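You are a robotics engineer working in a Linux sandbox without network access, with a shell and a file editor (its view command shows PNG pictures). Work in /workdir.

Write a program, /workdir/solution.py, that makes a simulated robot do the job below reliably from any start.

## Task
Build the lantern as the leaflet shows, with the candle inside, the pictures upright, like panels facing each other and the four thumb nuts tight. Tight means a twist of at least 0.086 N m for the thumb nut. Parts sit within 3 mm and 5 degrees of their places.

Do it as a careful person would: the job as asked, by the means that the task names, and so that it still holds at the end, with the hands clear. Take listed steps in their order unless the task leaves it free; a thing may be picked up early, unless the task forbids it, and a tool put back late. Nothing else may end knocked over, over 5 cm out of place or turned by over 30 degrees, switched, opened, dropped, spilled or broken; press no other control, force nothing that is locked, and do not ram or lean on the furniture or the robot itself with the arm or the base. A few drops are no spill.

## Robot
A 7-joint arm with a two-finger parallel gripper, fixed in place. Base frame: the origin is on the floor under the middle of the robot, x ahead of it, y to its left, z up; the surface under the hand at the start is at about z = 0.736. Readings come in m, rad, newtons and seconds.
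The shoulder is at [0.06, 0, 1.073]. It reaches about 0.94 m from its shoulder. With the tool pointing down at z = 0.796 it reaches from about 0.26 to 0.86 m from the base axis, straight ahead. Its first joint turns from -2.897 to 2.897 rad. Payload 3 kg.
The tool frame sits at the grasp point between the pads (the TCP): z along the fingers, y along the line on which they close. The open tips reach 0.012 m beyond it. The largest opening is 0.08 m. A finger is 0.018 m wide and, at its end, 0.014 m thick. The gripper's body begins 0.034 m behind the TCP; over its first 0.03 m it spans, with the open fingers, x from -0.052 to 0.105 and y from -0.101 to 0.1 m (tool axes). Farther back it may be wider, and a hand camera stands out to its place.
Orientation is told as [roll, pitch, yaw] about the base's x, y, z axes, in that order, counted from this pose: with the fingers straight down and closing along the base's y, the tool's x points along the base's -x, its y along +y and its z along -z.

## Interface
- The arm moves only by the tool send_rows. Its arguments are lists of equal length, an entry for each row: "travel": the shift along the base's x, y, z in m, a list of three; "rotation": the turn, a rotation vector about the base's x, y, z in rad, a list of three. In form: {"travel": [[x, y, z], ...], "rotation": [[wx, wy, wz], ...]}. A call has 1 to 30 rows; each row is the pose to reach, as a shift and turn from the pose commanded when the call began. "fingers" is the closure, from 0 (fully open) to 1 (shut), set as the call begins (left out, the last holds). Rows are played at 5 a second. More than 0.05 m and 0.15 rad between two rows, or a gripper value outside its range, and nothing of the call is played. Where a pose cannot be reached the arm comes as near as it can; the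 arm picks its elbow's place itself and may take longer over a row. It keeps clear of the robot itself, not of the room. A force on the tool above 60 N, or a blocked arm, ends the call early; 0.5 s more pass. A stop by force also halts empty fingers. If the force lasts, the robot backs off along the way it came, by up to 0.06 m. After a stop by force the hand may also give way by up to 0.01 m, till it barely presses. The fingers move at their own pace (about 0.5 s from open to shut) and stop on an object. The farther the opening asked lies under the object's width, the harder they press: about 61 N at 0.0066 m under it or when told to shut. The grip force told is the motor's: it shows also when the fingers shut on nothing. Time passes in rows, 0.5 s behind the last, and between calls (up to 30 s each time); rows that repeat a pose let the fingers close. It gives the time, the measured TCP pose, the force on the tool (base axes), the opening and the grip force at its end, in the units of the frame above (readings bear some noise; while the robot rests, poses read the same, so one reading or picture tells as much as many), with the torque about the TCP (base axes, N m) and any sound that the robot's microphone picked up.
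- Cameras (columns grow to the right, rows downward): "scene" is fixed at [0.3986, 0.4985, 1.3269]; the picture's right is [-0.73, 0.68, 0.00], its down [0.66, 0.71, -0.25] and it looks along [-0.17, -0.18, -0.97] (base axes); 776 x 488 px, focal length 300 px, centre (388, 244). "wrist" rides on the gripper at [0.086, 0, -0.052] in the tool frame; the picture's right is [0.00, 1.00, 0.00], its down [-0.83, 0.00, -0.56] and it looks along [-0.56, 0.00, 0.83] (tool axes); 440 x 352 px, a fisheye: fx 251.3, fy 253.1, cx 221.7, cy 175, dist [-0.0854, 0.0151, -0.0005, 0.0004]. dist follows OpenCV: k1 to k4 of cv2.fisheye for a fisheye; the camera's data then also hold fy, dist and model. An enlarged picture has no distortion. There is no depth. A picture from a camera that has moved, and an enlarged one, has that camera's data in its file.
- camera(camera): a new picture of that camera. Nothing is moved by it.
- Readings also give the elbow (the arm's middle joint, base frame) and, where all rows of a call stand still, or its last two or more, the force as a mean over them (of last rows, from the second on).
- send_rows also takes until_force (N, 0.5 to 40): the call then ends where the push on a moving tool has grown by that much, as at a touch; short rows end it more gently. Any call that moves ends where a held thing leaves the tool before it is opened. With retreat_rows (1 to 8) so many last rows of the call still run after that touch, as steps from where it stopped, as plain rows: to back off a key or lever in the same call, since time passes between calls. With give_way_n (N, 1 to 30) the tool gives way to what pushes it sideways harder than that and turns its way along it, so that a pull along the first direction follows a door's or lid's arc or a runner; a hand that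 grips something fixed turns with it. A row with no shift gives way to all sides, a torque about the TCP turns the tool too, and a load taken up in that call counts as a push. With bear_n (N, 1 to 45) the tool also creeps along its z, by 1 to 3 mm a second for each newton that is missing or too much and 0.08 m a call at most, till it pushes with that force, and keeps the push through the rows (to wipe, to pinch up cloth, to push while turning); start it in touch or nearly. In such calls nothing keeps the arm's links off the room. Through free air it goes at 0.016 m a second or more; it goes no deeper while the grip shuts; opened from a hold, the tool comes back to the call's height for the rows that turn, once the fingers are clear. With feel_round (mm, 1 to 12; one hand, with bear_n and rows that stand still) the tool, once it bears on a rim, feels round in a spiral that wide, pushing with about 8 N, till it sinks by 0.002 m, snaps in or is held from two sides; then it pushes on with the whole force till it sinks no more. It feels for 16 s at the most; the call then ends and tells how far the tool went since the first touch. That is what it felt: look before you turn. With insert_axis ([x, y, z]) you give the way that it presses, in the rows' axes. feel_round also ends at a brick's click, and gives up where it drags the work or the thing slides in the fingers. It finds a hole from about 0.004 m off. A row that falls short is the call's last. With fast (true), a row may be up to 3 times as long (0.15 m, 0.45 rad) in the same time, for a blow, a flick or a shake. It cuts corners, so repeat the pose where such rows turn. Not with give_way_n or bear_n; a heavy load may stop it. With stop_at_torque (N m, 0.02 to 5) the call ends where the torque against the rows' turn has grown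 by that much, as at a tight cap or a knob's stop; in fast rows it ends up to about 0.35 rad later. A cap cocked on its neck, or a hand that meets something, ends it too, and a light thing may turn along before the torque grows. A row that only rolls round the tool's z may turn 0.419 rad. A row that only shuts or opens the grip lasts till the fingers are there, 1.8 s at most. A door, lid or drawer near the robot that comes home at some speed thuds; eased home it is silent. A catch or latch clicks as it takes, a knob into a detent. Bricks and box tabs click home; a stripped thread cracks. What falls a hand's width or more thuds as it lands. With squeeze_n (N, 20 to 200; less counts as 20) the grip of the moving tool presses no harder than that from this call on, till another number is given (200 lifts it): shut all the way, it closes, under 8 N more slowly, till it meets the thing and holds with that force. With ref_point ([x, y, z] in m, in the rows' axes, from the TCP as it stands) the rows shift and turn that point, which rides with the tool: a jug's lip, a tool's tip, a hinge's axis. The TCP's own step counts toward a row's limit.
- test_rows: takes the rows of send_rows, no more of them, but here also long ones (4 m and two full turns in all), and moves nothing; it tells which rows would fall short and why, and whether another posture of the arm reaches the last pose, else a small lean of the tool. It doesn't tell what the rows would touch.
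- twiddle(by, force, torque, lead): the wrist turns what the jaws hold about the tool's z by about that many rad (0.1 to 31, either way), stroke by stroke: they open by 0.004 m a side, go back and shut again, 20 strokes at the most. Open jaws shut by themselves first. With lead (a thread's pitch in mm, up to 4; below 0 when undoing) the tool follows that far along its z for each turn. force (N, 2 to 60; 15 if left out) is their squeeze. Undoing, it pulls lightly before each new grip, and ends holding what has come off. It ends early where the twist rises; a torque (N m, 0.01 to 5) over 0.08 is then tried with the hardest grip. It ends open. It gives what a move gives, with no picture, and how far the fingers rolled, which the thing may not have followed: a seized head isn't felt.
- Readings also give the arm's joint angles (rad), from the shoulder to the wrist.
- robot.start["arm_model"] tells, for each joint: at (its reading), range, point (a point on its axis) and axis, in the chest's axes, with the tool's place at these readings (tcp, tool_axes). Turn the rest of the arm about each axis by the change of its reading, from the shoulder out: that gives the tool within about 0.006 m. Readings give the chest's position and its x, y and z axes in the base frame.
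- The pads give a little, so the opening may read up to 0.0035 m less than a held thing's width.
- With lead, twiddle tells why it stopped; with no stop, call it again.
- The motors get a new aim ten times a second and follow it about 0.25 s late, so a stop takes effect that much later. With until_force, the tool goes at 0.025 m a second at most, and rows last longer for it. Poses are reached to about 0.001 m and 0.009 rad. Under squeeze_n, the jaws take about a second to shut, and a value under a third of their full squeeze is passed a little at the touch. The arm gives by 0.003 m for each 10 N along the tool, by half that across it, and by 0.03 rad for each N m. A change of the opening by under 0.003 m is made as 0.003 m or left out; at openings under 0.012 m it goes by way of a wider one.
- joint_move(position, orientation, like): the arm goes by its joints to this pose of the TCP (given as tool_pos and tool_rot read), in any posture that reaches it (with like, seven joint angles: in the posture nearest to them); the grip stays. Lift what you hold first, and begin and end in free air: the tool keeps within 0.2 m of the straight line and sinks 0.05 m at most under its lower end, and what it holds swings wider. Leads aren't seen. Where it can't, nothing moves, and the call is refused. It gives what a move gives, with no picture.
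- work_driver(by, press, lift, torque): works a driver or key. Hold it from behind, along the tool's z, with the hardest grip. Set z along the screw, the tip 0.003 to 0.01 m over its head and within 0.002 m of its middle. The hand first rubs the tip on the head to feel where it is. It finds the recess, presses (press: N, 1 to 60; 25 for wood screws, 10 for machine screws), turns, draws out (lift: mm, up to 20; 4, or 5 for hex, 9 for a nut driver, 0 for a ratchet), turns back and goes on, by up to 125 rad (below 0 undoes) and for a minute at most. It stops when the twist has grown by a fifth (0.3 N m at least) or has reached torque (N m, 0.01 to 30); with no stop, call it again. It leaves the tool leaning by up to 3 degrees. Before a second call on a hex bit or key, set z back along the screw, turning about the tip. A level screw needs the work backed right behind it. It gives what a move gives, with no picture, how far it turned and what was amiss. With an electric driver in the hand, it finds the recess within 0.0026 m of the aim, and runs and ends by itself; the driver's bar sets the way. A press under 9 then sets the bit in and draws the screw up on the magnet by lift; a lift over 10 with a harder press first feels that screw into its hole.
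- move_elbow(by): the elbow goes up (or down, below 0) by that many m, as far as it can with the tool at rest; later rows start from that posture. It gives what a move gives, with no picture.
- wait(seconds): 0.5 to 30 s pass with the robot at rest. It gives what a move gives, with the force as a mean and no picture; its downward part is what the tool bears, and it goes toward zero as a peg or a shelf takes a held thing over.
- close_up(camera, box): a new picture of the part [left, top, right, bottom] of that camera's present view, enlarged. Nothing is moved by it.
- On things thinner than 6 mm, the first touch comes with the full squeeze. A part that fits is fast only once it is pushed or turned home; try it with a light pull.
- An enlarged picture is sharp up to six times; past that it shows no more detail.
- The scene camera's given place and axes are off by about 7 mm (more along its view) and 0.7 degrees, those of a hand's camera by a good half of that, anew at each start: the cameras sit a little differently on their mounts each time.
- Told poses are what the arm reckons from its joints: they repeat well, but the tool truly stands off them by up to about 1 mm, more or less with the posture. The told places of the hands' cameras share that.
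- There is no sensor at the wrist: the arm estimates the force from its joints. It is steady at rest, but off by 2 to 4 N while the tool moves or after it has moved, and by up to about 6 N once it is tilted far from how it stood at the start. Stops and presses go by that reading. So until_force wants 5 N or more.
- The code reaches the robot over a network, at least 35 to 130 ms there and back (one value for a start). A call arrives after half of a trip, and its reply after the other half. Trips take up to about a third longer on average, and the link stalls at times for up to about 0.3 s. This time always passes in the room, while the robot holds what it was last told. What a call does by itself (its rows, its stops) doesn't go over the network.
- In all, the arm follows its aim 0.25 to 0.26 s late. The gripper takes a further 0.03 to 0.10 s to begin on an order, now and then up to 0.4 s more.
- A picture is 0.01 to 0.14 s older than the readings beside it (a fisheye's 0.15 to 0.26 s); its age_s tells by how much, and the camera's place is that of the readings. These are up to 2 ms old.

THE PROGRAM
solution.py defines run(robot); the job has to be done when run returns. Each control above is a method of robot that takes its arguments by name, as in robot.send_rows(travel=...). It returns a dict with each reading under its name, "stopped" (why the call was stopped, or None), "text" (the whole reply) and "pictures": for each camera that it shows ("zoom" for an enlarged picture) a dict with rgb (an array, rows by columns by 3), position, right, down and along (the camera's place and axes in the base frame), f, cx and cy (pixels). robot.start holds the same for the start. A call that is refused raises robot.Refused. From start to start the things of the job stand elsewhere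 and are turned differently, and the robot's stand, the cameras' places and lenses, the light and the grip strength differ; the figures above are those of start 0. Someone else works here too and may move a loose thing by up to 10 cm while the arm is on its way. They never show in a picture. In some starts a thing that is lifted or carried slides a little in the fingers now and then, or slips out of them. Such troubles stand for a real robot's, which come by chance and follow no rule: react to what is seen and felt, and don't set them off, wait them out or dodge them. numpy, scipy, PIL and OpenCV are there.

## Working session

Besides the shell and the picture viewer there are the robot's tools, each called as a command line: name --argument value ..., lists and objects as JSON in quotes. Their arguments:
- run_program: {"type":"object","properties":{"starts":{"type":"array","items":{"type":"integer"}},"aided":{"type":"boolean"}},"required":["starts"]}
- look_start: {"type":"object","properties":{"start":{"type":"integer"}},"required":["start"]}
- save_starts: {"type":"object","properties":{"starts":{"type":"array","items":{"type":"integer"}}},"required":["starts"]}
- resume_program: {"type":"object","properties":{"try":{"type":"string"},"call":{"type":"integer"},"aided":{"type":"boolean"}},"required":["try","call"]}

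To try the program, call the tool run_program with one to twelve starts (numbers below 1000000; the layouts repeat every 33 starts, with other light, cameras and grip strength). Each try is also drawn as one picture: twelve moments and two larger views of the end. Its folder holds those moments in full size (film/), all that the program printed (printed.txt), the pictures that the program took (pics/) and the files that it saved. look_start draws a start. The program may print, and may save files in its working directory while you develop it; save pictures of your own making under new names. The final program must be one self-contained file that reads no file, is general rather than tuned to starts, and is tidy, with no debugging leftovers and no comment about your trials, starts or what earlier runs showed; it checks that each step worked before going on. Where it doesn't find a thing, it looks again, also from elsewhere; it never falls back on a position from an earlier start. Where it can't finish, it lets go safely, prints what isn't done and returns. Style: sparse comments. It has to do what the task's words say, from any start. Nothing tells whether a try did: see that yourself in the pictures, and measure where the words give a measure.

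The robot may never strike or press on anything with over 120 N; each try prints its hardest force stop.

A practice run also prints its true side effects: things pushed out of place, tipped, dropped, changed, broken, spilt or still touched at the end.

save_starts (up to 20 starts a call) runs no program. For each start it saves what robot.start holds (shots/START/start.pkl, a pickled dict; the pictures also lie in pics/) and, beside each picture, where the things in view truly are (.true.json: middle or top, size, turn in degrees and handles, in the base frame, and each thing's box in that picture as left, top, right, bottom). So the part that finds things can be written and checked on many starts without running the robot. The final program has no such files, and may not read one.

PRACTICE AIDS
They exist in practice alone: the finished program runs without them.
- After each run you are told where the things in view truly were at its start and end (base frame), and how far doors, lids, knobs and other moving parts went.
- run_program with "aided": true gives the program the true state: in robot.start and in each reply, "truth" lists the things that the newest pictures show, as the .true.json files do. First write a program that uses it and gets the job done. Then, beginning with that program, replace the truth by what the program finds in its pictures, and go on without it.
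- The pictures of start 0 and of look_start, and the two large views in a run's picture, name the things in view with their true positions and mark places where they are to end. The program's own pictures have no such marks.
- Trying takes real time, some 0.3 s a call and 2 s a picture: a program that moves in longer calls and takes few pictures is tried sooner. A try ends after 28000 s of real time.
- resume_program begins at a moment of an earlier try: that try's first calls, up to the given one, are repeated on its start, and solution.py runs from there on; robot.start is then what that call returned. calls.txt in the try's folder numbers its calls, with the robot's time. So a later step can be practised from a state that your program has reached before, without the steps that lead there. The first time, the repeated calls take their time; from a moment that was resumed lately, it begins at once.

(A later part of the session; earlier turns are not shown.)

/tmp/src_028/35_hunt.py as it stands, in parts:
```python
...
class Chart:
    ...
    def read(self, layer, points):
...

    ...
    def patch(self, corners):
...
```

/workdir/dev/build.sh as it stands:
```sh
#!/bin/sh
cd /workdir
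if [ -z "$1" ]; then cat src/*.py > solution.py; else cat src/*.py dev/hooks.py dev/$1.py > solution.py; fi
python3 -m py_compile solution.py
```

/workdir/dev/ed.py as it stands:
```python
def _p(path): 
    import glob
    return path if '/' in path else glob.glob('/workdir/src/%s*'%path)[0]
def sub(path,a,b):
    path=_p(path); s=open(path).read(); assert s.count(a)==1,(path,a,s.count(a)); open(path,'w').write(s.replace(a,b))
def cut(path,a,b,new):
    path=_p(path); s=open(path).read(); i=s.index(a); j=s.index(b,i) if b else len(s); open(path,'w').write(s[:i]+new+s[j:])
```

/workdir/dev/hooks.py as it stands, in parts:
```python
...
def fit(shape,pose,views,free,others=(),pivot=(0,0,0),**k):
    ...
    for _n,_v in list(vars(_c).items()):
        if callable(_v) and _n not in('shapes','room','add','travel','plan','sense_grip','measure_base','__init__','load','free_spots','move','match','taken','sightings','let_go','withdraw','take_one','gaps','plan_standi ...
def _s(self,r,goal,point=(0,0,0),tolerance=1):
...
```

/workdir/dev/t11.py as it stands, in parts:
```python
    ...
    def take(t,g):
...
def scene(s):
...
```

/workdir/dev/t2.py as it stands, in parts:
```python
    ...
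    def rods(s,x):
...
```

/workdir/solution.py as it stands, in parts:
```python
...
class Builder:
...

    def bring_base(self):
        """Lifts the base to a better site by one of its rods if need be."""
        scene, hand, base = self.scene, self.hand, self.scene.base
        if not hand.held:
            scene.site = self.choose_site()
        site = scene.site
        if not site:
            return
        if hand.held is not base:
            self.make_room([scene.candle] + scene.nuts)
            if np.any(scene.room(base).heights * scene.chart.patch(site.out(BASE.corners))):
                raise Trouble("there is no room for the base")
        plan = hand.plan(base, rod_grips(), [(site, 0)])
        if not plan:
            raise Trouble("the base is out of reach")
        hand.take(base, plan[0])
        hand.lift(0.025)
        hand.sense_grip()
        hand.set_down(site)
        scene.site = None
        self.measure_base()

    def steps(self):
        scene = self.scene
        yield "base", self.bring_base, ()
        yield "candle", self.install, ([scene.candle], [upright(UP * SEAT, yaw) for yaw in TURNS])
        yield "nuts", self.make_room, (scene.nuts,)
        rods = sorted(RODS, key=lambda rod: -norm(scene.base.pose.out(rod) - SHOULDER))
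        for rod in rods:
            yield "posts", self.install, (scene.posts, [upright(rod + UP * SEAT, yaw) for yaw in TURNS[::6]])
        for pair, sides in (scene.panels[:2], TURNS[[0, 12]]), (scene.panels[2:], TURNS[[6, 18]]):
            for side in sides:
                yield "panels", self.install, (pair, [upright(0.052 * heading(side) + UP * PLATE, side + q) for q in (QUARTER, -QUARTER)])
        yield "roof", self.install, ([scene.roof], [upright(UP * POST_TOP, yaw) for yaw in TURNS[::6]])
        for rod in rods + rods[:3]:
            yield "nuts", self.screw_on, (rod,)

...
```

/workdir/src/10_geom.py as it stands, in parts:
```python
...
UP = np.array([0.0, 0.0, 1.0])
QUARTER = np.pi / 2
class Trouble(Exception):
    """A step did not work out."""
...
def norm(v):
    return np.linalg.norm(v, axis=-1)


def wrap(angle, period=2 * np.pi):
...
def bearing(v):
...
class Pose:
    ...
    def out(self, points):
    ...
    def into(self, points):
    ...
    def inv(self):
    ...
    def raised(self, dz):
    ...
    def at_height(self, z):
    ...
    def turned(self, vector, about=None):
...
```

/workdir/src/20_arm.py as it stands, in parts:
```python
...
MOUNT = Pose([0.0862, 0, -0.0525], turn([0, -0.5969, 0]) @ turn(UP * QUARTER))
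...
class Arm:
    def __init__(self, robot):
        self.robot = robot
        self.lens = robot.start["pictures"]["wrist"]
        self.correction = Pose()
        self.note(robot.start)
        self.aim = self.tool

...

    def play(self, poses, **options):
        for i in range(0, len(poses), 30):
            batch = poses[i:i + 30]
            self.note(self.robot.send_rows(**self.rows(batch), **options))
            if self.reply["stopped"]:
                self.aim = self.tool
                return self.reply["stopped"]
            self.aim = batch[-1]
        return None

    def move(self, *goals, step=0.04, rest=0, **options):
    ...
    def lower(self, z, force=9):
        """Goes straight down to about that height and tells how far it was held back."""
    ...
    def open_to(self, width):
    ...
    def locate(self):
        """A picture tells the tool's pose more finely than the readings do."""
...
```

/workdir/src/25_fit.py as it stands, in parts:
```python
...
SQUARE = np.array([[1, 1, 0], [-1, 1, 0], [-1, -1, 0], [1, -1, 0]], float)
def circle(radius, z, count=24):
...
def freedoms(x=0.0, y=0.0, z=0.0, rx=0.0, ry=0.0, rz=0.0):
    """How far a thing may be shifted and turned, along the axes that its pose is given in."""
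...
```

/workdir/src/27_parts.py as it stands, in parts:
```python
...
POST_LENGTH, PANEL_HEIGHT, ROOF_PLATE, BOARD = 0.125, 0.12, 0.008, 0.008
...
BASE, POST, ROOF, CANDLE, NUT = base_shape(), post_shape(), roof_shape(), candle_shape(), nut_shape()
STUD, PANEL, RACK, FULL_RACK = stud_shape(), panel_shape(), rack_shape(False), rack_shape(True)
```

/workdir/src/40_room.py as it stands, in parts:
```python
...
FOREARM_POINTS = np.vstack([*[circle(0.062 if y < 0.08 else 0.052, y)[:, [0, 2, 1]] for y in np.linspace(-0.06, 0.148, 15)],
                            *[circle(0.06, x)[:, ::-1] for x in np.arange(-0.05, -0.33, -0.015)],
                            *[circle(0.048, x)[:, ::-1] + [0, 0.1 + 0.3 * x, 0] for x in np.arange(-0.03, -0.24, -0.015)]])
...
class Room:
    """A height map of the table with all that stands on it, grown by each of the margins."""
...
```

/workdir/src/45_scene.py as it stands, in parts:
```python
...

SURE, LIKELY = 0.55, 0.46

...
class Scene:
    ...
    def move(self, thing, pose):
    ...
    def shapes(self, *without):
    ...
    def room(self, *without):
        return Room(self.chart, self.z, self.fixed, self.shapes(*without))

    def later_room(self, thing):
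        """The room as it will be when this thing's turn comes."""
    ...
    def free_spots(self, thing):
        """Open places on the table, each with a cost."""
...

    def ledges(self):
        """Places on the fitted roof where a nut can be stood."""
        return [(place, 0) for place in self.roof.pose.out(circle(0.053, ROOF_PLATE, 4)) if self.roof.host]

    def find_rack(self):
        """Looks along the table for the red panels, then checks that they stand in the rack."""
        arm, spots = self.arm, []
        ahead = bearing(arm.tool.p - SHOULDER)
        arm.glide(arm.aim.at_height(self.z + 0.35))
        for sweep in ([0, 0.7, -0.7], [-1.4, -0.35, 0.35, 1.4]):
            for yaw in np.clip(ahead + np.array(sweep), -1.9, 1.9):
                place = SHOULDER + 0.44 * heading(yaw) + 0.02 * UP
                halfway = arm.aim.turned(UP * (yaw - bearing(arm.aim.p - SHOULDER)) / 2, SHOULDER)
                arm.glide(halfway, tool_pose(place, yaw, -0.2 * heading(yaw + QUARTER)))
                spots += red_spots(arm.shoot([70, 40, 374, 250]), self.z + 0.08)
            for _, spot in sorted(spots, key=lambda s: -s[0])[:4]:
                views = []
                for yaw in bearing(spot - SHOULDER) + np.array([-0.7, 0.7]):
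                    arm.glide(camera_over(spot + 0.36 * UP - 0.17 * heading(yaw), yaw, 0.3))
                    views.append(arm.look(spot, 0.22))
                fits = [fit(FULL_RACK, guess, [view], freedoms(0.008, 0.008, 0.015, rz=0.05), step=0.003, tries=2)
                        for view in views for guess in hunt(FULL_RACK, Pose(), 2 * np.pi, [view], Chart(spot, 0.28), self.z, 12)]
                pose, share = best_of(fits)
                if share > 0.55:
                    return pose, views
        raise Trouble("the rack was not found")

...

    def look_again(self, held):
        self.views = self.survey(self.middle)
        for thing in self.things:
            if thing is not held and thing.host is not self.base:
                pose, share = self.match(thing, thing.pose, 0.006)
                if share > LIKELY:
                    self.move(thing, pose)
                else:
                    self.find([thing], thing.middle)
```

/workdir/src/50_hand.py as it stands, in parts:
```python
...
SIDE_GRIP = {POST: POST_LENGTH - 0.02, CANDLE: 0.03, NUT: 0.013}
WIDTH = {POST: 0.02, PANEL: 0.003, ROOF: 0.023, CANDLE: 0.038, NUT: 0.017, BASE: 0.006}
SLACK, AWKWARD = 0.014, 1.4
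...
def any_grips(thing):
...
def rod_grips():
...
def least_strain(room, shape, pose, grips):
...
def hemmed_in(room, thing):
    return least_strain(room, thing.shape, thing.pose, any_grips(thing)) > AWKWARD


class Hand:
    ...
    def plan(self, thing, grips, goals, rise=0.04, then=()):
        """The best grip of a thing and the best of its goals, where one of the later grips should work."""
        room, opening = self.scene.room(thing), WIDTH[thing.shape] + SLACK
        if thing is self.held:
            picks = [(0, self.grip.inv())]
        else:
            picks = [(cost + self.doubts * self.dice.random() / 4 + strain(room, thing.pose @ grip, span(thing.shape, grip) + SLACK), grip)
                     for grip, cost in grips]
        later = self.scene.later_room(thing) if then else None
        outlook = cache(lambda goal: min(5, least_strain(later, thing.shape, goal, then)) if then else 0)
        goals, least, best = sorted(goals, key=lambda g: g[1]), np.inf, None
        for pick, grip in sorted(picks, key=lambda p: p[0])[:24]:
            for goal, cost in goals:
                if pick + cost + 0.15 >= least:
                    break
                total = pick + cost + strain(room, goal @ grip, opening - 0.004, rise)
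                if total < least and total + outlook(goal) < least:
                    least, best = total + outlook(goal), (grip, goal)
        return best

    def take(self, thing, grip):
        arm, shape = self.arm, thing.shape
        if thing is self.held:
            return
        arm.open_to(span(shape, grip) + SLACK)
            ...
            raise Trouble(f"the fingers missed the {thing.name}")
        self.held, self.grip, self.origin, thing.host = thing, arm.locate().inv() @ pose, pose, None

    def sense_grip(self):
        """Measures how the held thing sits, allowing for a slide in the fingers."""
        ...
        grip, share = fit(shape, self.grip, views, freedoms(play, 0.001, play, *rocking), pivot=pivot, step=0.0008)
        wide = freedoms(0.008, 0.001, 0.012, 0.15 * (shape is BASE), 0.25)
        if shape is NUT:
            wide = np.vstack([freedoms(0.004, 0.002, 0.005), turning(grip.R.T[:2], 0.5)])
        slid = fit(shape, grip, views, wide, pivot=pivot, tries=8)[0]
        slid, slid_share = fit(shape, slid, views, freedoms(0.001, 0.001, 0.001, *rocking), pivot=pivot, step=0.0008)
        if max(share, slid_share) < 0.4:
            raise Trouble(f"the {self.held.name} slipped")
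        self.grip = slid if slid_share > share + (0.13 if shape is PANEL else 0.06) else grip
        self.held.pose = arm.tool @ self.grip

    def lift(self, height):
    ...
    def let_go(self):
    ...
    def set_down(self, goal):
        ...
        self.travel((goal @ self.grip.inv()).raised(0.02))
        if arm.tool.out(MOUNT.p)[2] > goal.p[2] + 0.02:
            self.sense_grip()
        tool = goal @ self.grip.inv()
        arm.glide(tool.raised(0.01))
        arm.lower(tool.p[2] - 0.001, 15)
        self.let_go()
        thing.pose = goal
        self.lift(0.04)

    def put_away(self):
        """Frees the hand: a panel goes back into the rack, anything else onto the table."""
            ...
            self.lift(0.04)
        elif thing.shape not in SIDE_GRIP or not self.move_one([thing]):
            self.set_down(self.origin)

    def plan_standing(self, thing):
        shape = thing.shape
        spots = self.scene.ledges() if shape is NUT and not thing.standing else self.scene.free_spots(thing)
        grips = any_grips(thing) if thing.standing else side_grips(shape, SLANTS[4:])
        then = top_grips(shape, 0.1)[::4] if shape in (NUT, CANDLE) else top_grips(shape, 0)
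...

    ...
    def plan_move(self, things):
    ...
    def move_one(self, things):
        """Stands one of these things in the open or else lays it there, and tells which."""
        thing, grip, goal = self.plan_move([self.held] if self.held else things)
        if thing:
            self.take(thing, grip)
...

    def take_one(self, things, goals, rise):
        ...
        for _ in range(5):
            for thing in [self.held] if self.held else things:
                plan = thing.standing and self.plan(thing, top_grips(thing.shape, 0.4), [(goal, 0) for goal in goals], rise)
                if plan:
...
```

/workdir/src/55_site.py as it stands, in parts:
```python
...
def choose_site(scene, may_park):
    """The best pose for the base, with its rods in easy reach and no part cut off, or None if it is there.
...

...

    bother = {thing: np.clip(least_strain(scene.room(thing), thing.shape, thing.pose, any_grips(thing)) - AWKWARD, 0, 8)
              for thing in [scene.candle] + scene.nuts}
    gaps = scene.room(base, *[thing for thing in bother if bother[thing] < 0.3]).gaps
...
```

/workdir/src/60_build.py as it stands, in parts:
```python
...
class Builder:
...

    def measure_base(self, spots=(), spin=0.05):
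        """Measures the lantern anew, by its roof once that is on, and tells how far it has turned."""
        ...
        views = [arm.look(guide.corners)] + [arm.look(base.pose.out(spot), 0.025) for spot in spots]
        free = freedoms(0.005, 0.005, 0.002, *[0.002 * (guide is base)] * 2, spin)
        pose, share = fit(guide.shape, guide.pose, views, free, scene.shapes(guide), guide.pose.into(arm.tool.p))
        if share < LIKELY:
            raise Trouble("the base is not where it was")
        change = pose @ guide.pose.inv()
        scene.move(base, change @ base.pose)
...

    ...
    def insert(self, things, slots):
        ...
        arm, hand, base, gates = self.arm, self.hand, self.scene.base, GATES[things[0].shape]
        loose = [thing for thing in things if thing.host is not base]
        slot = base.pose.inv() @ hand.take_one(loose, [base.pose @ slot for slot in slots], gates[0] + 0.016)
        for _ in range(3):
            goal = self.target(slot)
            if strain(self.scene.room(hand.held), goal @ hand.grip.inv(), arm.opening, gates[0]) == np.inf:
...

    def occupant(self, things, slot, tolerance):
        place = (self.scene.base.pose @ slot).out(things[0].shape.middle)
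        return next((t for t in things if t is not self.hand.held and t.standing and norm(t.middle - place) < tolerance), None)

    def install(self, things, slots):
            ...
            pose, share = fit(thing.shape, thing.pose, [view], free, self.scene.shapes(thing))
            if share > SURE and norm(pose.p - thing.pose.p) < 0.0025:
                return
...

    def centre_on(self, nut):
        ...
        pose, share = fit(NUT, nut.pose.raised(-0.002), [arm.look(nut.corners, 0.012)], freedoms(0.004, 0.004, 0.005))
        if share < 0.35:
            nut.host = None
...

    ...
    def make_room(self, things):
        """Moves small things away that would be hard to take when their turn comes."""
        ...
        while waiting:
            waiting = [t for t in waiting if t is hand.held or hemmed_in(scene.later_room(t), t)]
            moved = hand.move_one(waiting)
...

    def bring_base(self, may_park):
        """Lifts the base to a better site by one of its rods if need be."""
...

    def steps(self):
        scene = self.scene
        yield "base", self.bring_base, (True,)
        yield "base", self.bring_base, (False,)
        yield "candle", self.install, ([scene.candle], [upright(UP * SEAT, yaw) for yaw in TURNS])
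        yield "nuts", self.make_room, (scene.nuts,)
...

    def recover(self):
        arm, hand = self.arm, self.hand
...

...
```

View /workdir/v/a.png

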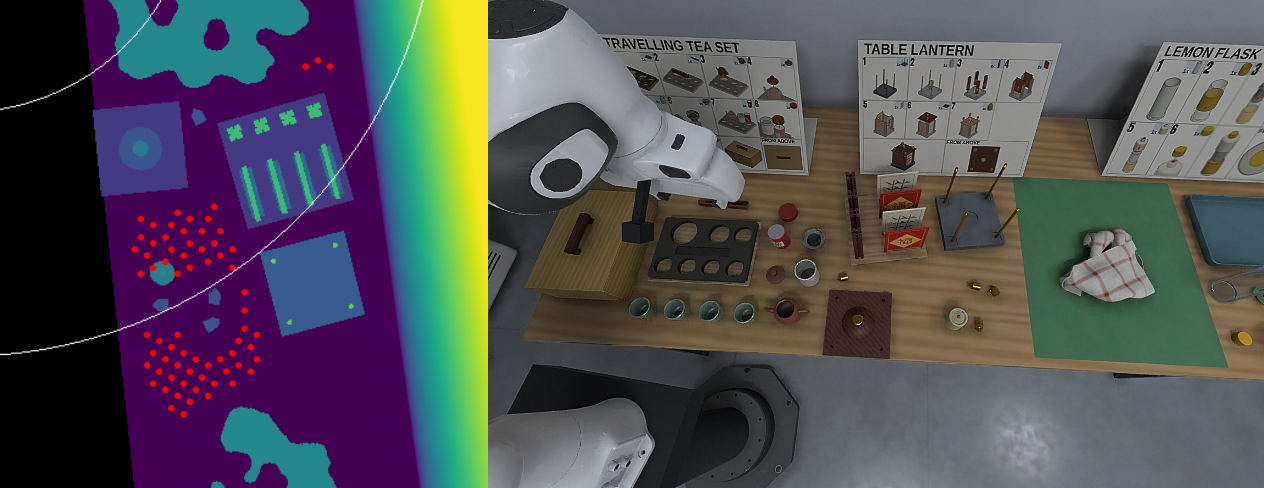

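```bash
cd /workdir && cat > /tmp/e.py <<'EOF'
from ed import *
cut('45','    def ledges','    def find_rack','''    def stands(self, thing):
        """Places where a thing can be stood; a lying nut needs the height of the fitted roof for that."""
        roof = self.roof
        if thing.shape is NUT and not thing.standing:
            return [(place, 0) for place in roof.pose.out(circle(0.053, ROOF_PLATE, 4)) if roof.host]
        corners = roof.pose.out(SQUARE * 0.044 + UP * ROOF_PLATE)
        return self.free_spots(thing) + [(place, 0.5) for place in corners if thing.shape is CANDLE]

''')
sub('50','''        spots = self.scene.ledges() if shape is NUT and not thing.standing else self.scene.free_spots(thing)
''','''        spots = self.scene.stands(thing)
''')
sub('10','''    return np.linalg.norm(v, axis=-1)
''','''    return np.sqrt(np.square(v).sum(-1))
''')
sub('dev/hooks.py',"'ledges'","'stands'")
EOF
PYTHONPATH=dev python3 /tmp/e.py; cd dev; export OMP_NUM_THREADS=1 OPENBLAS_NUM_THREADS=1; (timeout 550 python3 t11.py 0 1 3 5 9 13 16 20 21 25 26 > /tmp/o1.txt 2>&1 &) ; FULL=1 timeout 550 python3 t11.py 30 | sed 's/nut(0°,2>0°,8)//g'; timeout 500 python3 t11.py 2 4 6 7 8 8b 10 11 12 14 15 17; cat /tmp/o1.txt
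```

```text
30 17 n3(22°,4>22°,14 h94 d143 LIE) bas(9°,34>9°,22 h25 d20 up) n2(11°,8>11°,4 h85 d376 LIE) n0(33°,6>33°,6 h83 d114 LIE) n3(11°,8>11°,8 h75 d66 LIE) TROUBLE there is no room for the base
2 18 moves 22 early n3baca tight 5 SHORT20
4 22 moves 21 early n1n3baca tight 5 
6 26 moves 23 early can0n1baca tight 6 
7 15 moves 19 early ca tight 6 SHORT6
8 25 moves 24 early can2n3baca tight 6 
8b 38 moves 23 early n0n1n2bacan3 tight 5 
10 21 moves 22 early baca tight 4 
11 27 moves 22 early can2baca tight 5 
12 24 moves 24 early n0n1bacaca tight 4 
14 27 moves 23 early n0n1n2bacan3 tight 4 
15 22 moves 23 early n3baca tight 4 
17 19 moves 22 early n1n3baca tight 7 
0 17 moves 21 early baca tight 6 
1 19 moves 21 early cacan1n3 tight 6 SHORT15
3 19 moves 24 early bacaca tight 4 
5 17 moves 20 early ca tight 4 
9 26 moves 23 early can2baca tight 5 
13 38 moves 23 early n0n1n2n3baca tight 5 SHORT4
16 22 moves 22 early n2baca tight 4 
20 40 moves 24 early can0n2n3baca tight 4 
21 22 moves 23 early n2baca tight 5 
25 22 moves 22 early baca tight 4 
26 26 moves 22 early n2bacan0 tight 7 
```

```bash
cd /workdir; for f in runs/02[789]_start*/log.txt; do awk -v f=$f '/\] take /{t=$4} /squeeze_n/{for(i=1;i<=NF;i++)if($i=="w")w=$(i+1); if(t=="nut"&&w>0.0178)print f,$1,w}' $f; done; grep -h "sense_grip NUT" runs/029_start*/log.txt | awk '{n++; if(n%3==1)a=$6; if(n%3==0){print (a>$6?a:$6), $6-a}}' | sort -n | awk '{printf "%s/%s ",$1,$2}' | cut -c1-500; echo; grep -h "centre_on NUT" runs/029_start*/log.txt | awk '{print $6}' | sort -n | head -40 | tr '\n' ' '; echo; grep -h "measure_base" runs/029_start*/log.txt | awk '{print $6 substr($5,1,1)}' | sort -n | head -30 | tr '\n' ' '; echo; grep -h " install [A-Z]" runs/029_start*/log.txt | awk '{print $6 substr($5,1,2)}' | sort -n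 | head -20 | tr '\n' ' '; echo;  grep -h " take [A-Z]" runs/029_start*/log.txt | awk '{print $6 substr($5,1,2)}' | sort -n | head -30 | tr '\n' ' '; echo; grep -h "measure_stud" runs/029_start*/log.txt | awk '{print $6}' | sort -n | head -20 | tr '\n' ' '; echo; grep -h "measure_base ROOF" runs/029_start*/log.txt | awk '{v=$NF+0; if(v>15||v<-15)printf "%s ",v}'; grep -c "'by': -7" runs/029_start*/log.txt | tr '\n' ' '
```

```text
runs/027_start26/log.txt [77 0.0224
runs/028_start26/log.txt [47 0.0245
runs/028_start26/log.txt [561 0.0231
runs/028_start5/log.txt [436 0.0232
runs/028_start5/log.txt [508 0.0219
runs/029_start10/log.txt [739 0.0216
runs/029_start10/log.txt [821 0.0236
runs/029_start15/log.txt [103 0.0235
runs/029_start17/log.txt [633 0.0242
runs/029_start2/log.txt [492 0.0244
runs/029_start4/log.txt [68 0.0241
0.29/0.08 0.37/0.15 0.39/0.14 0.39/0.17 0.46/0.21 0.64/0.06 0.66/0.02 0.66/0.26 0.70/0.13 0.72/0 0.74/0 0.74/0.01 0.75/-0.01 0.75/0 0.75/0.08 0.75/0.14 0.75/0.57 0.76/0.04 0.76/0.11 0.76/0.18 0.77/-0.01 0.77/0 0.77/0.01 0.77/0.04 0.77/0.07 0.77/0.11 0.77/0.13 0.78/-0.01 0.78/-0.01 0.78/0.01 0.78/0.01 0.78/0.01 0.78/0.02 0.78/0.02 0.78/0.04 0.78/0.05 0.78/0.07 0.78/0.15 0.78/0.26 0.79/-0.02 0.79/0 0.79/0.01 0.79/0.01 0.79/0.02 0.79/0.03 0.79/0.03 0.79/0.05 0.79/0.06 0.79/0.07 0.79/0.31 0.79/0.5 0

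0.23 0.33 0.33 0.44 0.45 0.50 0.54 0.55 0.57 0.58 0.61 0.62 0.64 0.66 0.67 0.67 0.67 0.67 0.67 0.69 0.70 0.70 0.71 0.71 0.71 0.72 0.72 0.72 0.73 0.73 0.73 0.74 0.74 0.74 0.74 0.74 0.75 0.75 0.75 0.75 
0.19B 0.20B 0.36R 0.39R 0.40R 0.54R 0.56R 0.58R 0.59R 0.60R 0.61R 0.63B 0.64B 0.65B 0.65B 0.65B 0.66B 0.66R 0.66R 0.67B 0.68B 0.68R 0.69B 0.69B 0.69R 0.69R 0.69R 0.69R 0.70B 0.70B 
0.58RO 0.64RO 0.68RO 0.72RO 0.72RO 0.73RO 0.75RO 0.75RO 0.76CA 0.78CA 0.79CA 0.79RO 0.81CA 0.81PA 0.82CA 0.82RO 0.83CA 0.83PA 0.84CA 0.84PA 
0.00NU 0.07CA 0.09CA 0.09CA 0.10NU 0.13NU 0.17NU 0.20NU 0.21NU 0.53NU 0.54NU 0.54NU 0.56NU 0.56NU 0.57NU 0.57NU 0.58NU 0.59NU 0.59NU 0.59NU 0.60NU 0.60NU 0.60NU 0.60NU 0.60NU 0.60RO 0.61NU 0.61NU 0.61NU 0.61NU 
0.84 0.87 0.87 0.89 0.90 0.91 0.91 0.92 0.92 0.92 0.92 0.93 0.93 0.93 0.94 0.94 0.94 0.95 0.95 0.95 
-18.9 -119 -29.2 -34.5 -159.8 -129.9 -16.3 19.2 -49.6 -24.5 -20.9 -31.4 -89.5 23.9 runs/029_start10/log.txt:0 runs/029_start11/log.txt:2 runs/029_start12/log.txt:0 runs/029_start14/log.txt:0 runs/029_start15/log.txt:1 runs/029_start17/log.txt:0 runs/029_start2/log.txt:0 runs/029_start21/log.txt:0 runs/029_start4/log.txt:0 runs/029_start6/log.txt:0 runs/029_start7/log.txt:0 runs/029_start8/log.txt:0 
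```

```bash
cd /workdir && cat > /tmp/e.py <<'EOF'
from ed import *
sub('20','''            if self.reply["stopped"]:
                self.aim = self.tool
                return self.reply["stopped"]
            self.aim = batch[-1]
        return None
''','''            if self.reply["stopped"] or "leant" in self.reply["text"]:
                self.aim = self.tool
                return True
            self.aim = batch[-1]
        return False
''')
sub('20','''    def play(self, poses, **options):
''','''    def play(self, poses, **options):
        """Tells whether the arm met something on the way."""
''')
sub('45','SURE, LIKELY = 0.55, 0.46','SURE, LIKELY, STILL_THERE = 0.55, 0.46, 0.38')
sub('45','''        return Room(self.chart, self.z, self.fixed, self.shapes(*without))
''','''        carried = [thing for thing in self.things if thing.host and thing.host in without]
        return Room(self.chart, self.z, self.fixed, self.shapes(*without, *carried))
''')
sub('50','''    return least_strain(room, thing.shape, thing.pose, any_grips(thing)) > AWKWARD
''','''    covered = room.chart.read(room.layers[2], thing.corners).max() > thing.pose.p[2] + 0.02
    return covered or least_strain(room, thing.shape, thing.pose, any_grips(thing)) > AWKWARD
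''')
sub('50','''        if thing is self.held:
            return
''','')
sub('50','''        if share < LIKELY:
            raise Trouble(f"the {thing.name} is not where''','''        if share < STILL_THERE:
            raise Trouble(f"the {thing.name} is not where''')
sub('50','''        self.held, self.grip, self.origin, thing.host = thing, arm.locate().inv() @ pose, pose, None
''','''        self.held, self.origin, thing.host, tool = thing, pose, None, arm.locate()
        if not thing.standing and arm.opening < WIDTH[shape] + 0.002:
            pose = pose.turned(UP * wrap(bearing(tool.R[:, 1]) + QUARTER - bearing(pose.axis), np.pi), tool.p)
        self.grip = tool.inv() @ pose
''')
sub('50','''        wide = freedoms(0.008, 0.001, 0.012, 0.15 * (shape is BASE), 0.25)
''','''        wide = freedoms(0.008 * (shape is not PANEL), 0.001, 0.012, 0.15 * (shape is BASE), 0.25)
''')
sub('50','''fit(shape, slid, views, freedoms(0.001, 0.001, 0.001, *rocking)''','''fit(shape, slid, views, freedoms(play / 2, 0.001, play / 2, *rocking)''')
sub('50','''        if max(share, slid_share) < 0.4:''','''        if max(share, slid_share) < STILL_THERE:''')
sub('50','''share + (0.13 if shape is PANEL else 0.06) else grip
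        self.held.pose = arm.tool @ self.grip
''','''share + 0.06 else grip
        self.scene.move(self.held, arm.tool @ self.grip)
''')
sub('50','''        if arm.tool.out(MOUNT.p)[2] > goal.p[2] + 0.02:
            self.sense_grip()
''','''        if arm.tool.out(MOUNT.p)[2] > goal.p[2] + 0.02:
            with contextlib.suppress(Trouble):
                self.sense_grip()
''')
sub('50','''        thing.pose = goal
''','''        self.scene.move(thing, goal)
''')
sub('50','''        thing, grip, goal = self.plan_move([self.held] if self.held else things)
''','''        thing, grip, goal = self.plan_move(things)
''')
sub('50','''        elif thing.shape not in SIDE_GRIP or not self.move_one([thing]):
            self.set_down(self.origin)
''','''        else:
            self.set_down(thing.shape in SIDE_GRIP and self.plan_move([thing])[2] or self.origin)
''')
sub('50','''            for thing in [self.held] if self.held else things:
''','''            for thing in things:
''')
sub('60','''[t for t in waiting if t is hand.held or hemmed_in(scene.later_room(t), t)]''','''[t for t in waiting if not t.host and hemmed_in(scene.later_room(t), t)]''')
sub('60','''        loose = [thing for thing in things if thing.host is not base]
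''','''        loose = [thing for thing in things if thing.host is not base]
        if not loose:
            raise Trouble(f"no {things[0].name} is left")
''')
sub('60','''t for t in things if t is not self.hand.held and t.standing''','''t for t in things if t.standing''')
sub('60','''            if share > SURE and norm''','''            if share > LIKELY and norm''')
sub('60','''        if share < 0.35:''','''        if share < STILL_THERE:''')
cut('60','''        free = freedoms(0.005, 0.005, 0.002''','''        change = pose @''','''        for reach in (1, 3):
            free = freedoms(0.005 * reach, 0.005 * reach, 0.002, *[0.002 * (guide is base)] * 2, max(spin, 0.05 * reach))
            pose, share = fit(guide.shape, guide.pose, views, free, scene.shapes(guide), guide.pose.into(arm.tool.p))
            if share > SURE:
                break
        if share < LIKELY:
            raise Trouble("the base is not where it was")
''')
sub('60','spots=(), spin=0.05','spots=(), spin=0.0')
sub('55','''              for thing in [scene.candle] + scene.nuts}''','''              for thing in [scene.candle] + scene.nuts if not thing.host}''')
cut('60','    def bring_base','    def steps','''    def bring_base(self):
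        """While no post is on it, the base can be lifted to a better site by one of its rods."""
        scene, hand, base = self.scene, self.hand, self.scene.base
        for may_park in (True, False):
            scene.site = site = not any(post.host is base for post in scene.posts) and choose_site(scene, may_park)
            if not site:
                return
            self.make_room([scene.candle] + scene.nuts)
            plan = hand.plan(base, rod_grips(), [(site, 0)])
            if not plan or np.any(scene.room(base).heights * scene.chart.patch(site.out(BASE.corners))):
                raise Trouble("the base cannot be brought within reach")
            hand.take(base, plan[0])
            hand.lift(0.025)
            hand.sense_grip()
            hand.set_down(site)
            scene.site = None
            self.measure_base()

''')
sub('60','''        yield "base", self.bring_base, (True,)
        yield "base", self.bring_base, (False,)
''','''        yield "base", self.bring_base, ()
''')
cut('60','    def recover',None,'''    def free_hand(self):
        arm, hand = self.arm, self.hand
        arm.aim = arm.locate()
        if hand.held and arm.opening < WIDTH[hand.held.shape] / 2:
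            self.scene.move(hand.held, (arm.tool @ hand.grip).at_height(self.scene.z))
            hand.held = None
        if not hand.held and arm.reply["finger_force"] > 3:
            arm.open_to(arm.opening + 0.01)
        arm.move(arm.aim.raised(0.02), rest=4)
        if hand.held:
            hand.put_away()

    def recover(self):
        self.free_hand()
        self.scene.look_again()
        self.bring_base()

    def give_up(self):
        """Lets go of anything held where it is borne, and lifts the hand clear."""
        arm = self.arm
        with contextlib.suppress(*arm.failures):
            self.free_hand()
        if self.hand.held:
            arm.lower(self.scene.z)
            self.hand.let_go()
        arm.move(arm.aim.at_height(self.scene.z + 0.3))

    def build(self):
        steps = self.steps()
        for name, action, arguments in steps:
            for self.hand.doubts in range(5):
                try:
                    if self.hand.doubts:
                        self.recover()
                    action(*arguments)
                    break
                except self.arm.failures as trouble:
                    reason = trouble
            else:
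                print(f"Not done: {', '.join(dict.fromkeys([name] + [step[0] for step in steps]))} ({reason}).")
                return self.give_up()
        self.hand.lift(0.12)
        print("The lantern is built and its four nuts are tight.")


def run(robot):
    arm = Arm(robot)
    try:
        Builder(arm, Scene(arm)).build()
    except arm.failures as trouble:
        print(f"The lantern is not built: {trouble}.")
''')
sub('20','''        self.robot = robot
''','''        self.robot, self.failures = robot, (Trouble, robot.Refused)
''')
sub('45','''    def look_again(self, held):''','''    def look_again(self):''')
sub('45','''            if thing is not held and thing.host is not self.base:''','''            if thing.host is not self.base:''')
sub('dev/hooks.py',"'release')","'release','free_hand','move_one','survey','run_down','tighten')")
EOF
PYTHONPATH=dev python3 /tmp/e.py; cd dev; export OMP_NUM_THREADS=1 OPENBLAS_NUM_THREADS=1; (timeout 560 python3 t11.py 0:1 1:1 3:1 5:1 9:1 13:1 16:1 20:1 21:1 25:1 26:1 30:1 30:2 30:3 13:2 20:2 > /tmp/o1.txt 2>&1 &) ; FULL=1 timeout 550 python3 t11.py 30 | sed 's/nut(0°,2>0°,8)//g'; timeout 500 python3 t11.py 2:1 4:1 6:1 7:1 8:1 10:1 11:1 12:1 14:1 15:1 17:1 12:2 14:2 6:2 4:2; cat /tmp/o1.txt
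```

```text
30 41 n3(22°,4>22°,14 h94 d143 LIE) bas(9°,34>9°,22 h25 d20 up) can(0°,34>0°,14 h62 d252 up) n0(22°,22>22°,14 h34 d111 LIE) n2(0°,34>0°,4 h56 d376 LIE) n3(11°,14>11°,8 h75 d66 LIE) bas(9°,22>9°,34 h35 d232 up) can(0°,14>0°,14) n0(0°,4>0°,8 h146 d367 LIE) | n2(44°,14>46°,4 h30 d328 up) nut(6°,2>6°,8) n3(11°,4>79°,4 h40 d242 up)  n0(0°,8>0°,14 h46 d326 LIE) n0(11°,8>79°,4 h40 d226 up)  n1(0°,8>0°,14 h36 d48 LIE) n1(11°,14>79°,4 h40 d281 up) 
2:1 19 moves 22 early n3baca tight 5 SHORT20
4:1 19 moves 21 early n1n3baca tight 6 
6:1 25 moves 23 early can0n1baca tight 6 
7:1 15 moves 19 early baca tight 7 SHORT6
8:1 27 moves 24 early can2bacan3 tight 5 
10:1 18 moves 22 early baca tight 4 
11:1 22 moves 22 early can2baca tight 5 
12:1 21 moves 24 early n0n1bacaca tight 5 
14:1 23 moves 23 early n0n1n2bacan3 tight 4 
15:1 22 moves 22 early n2baca tight 4 
17:1 19 moves 23 early can1n3baca tight 7 SHORT15
12:2 30 moves 24 early n0n1n2bacacan3 tight 6 
14:2 28 moves 23 early n0n1bacan3 tight 4 
6:2 27 moves 23 early can0n1baca tight 5 
4:2 25 moves 21 early n1n3baca tight 6 
0:1 22 moves 21 early bacan2 tight 5 
1:1 20 moves 22 early n3bacaca tight 7 
3:1 21 moves 24 early bacaca tight 4 
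5:1 14 moves 20 early ca tight 4 
9:1 30 moves 23 early can2baca tight 5 
13:1 34 moves 23 early n0n1n2n3baca tight 7 SHORT4
16:1 34 moves 23 early n0n2n3baca tight 4 
20:1 32 moves 24 early n0n1n2n3bacaca tight 4 
21:1 21 moves 22 early n3baca tight 5 
25:1 15 moves 19 early baca tight 3 TROUBLE there is no way to take a nut
26:1 25 moves 23 early n0n2baca tight 6 
30:1 36 moves 26 early bacan0n2n3baca tight 5 
30:2 33 moves 25 early bacan0n2n3baca tight 6 SHORT6
30:3 41 moves 26 early n0bacan0n2n3baca tight 6 
```

```bash
cd /workdir && dev/build.sh e0 && cp -r src /tmp/src_030
```

```text
(no output)
```

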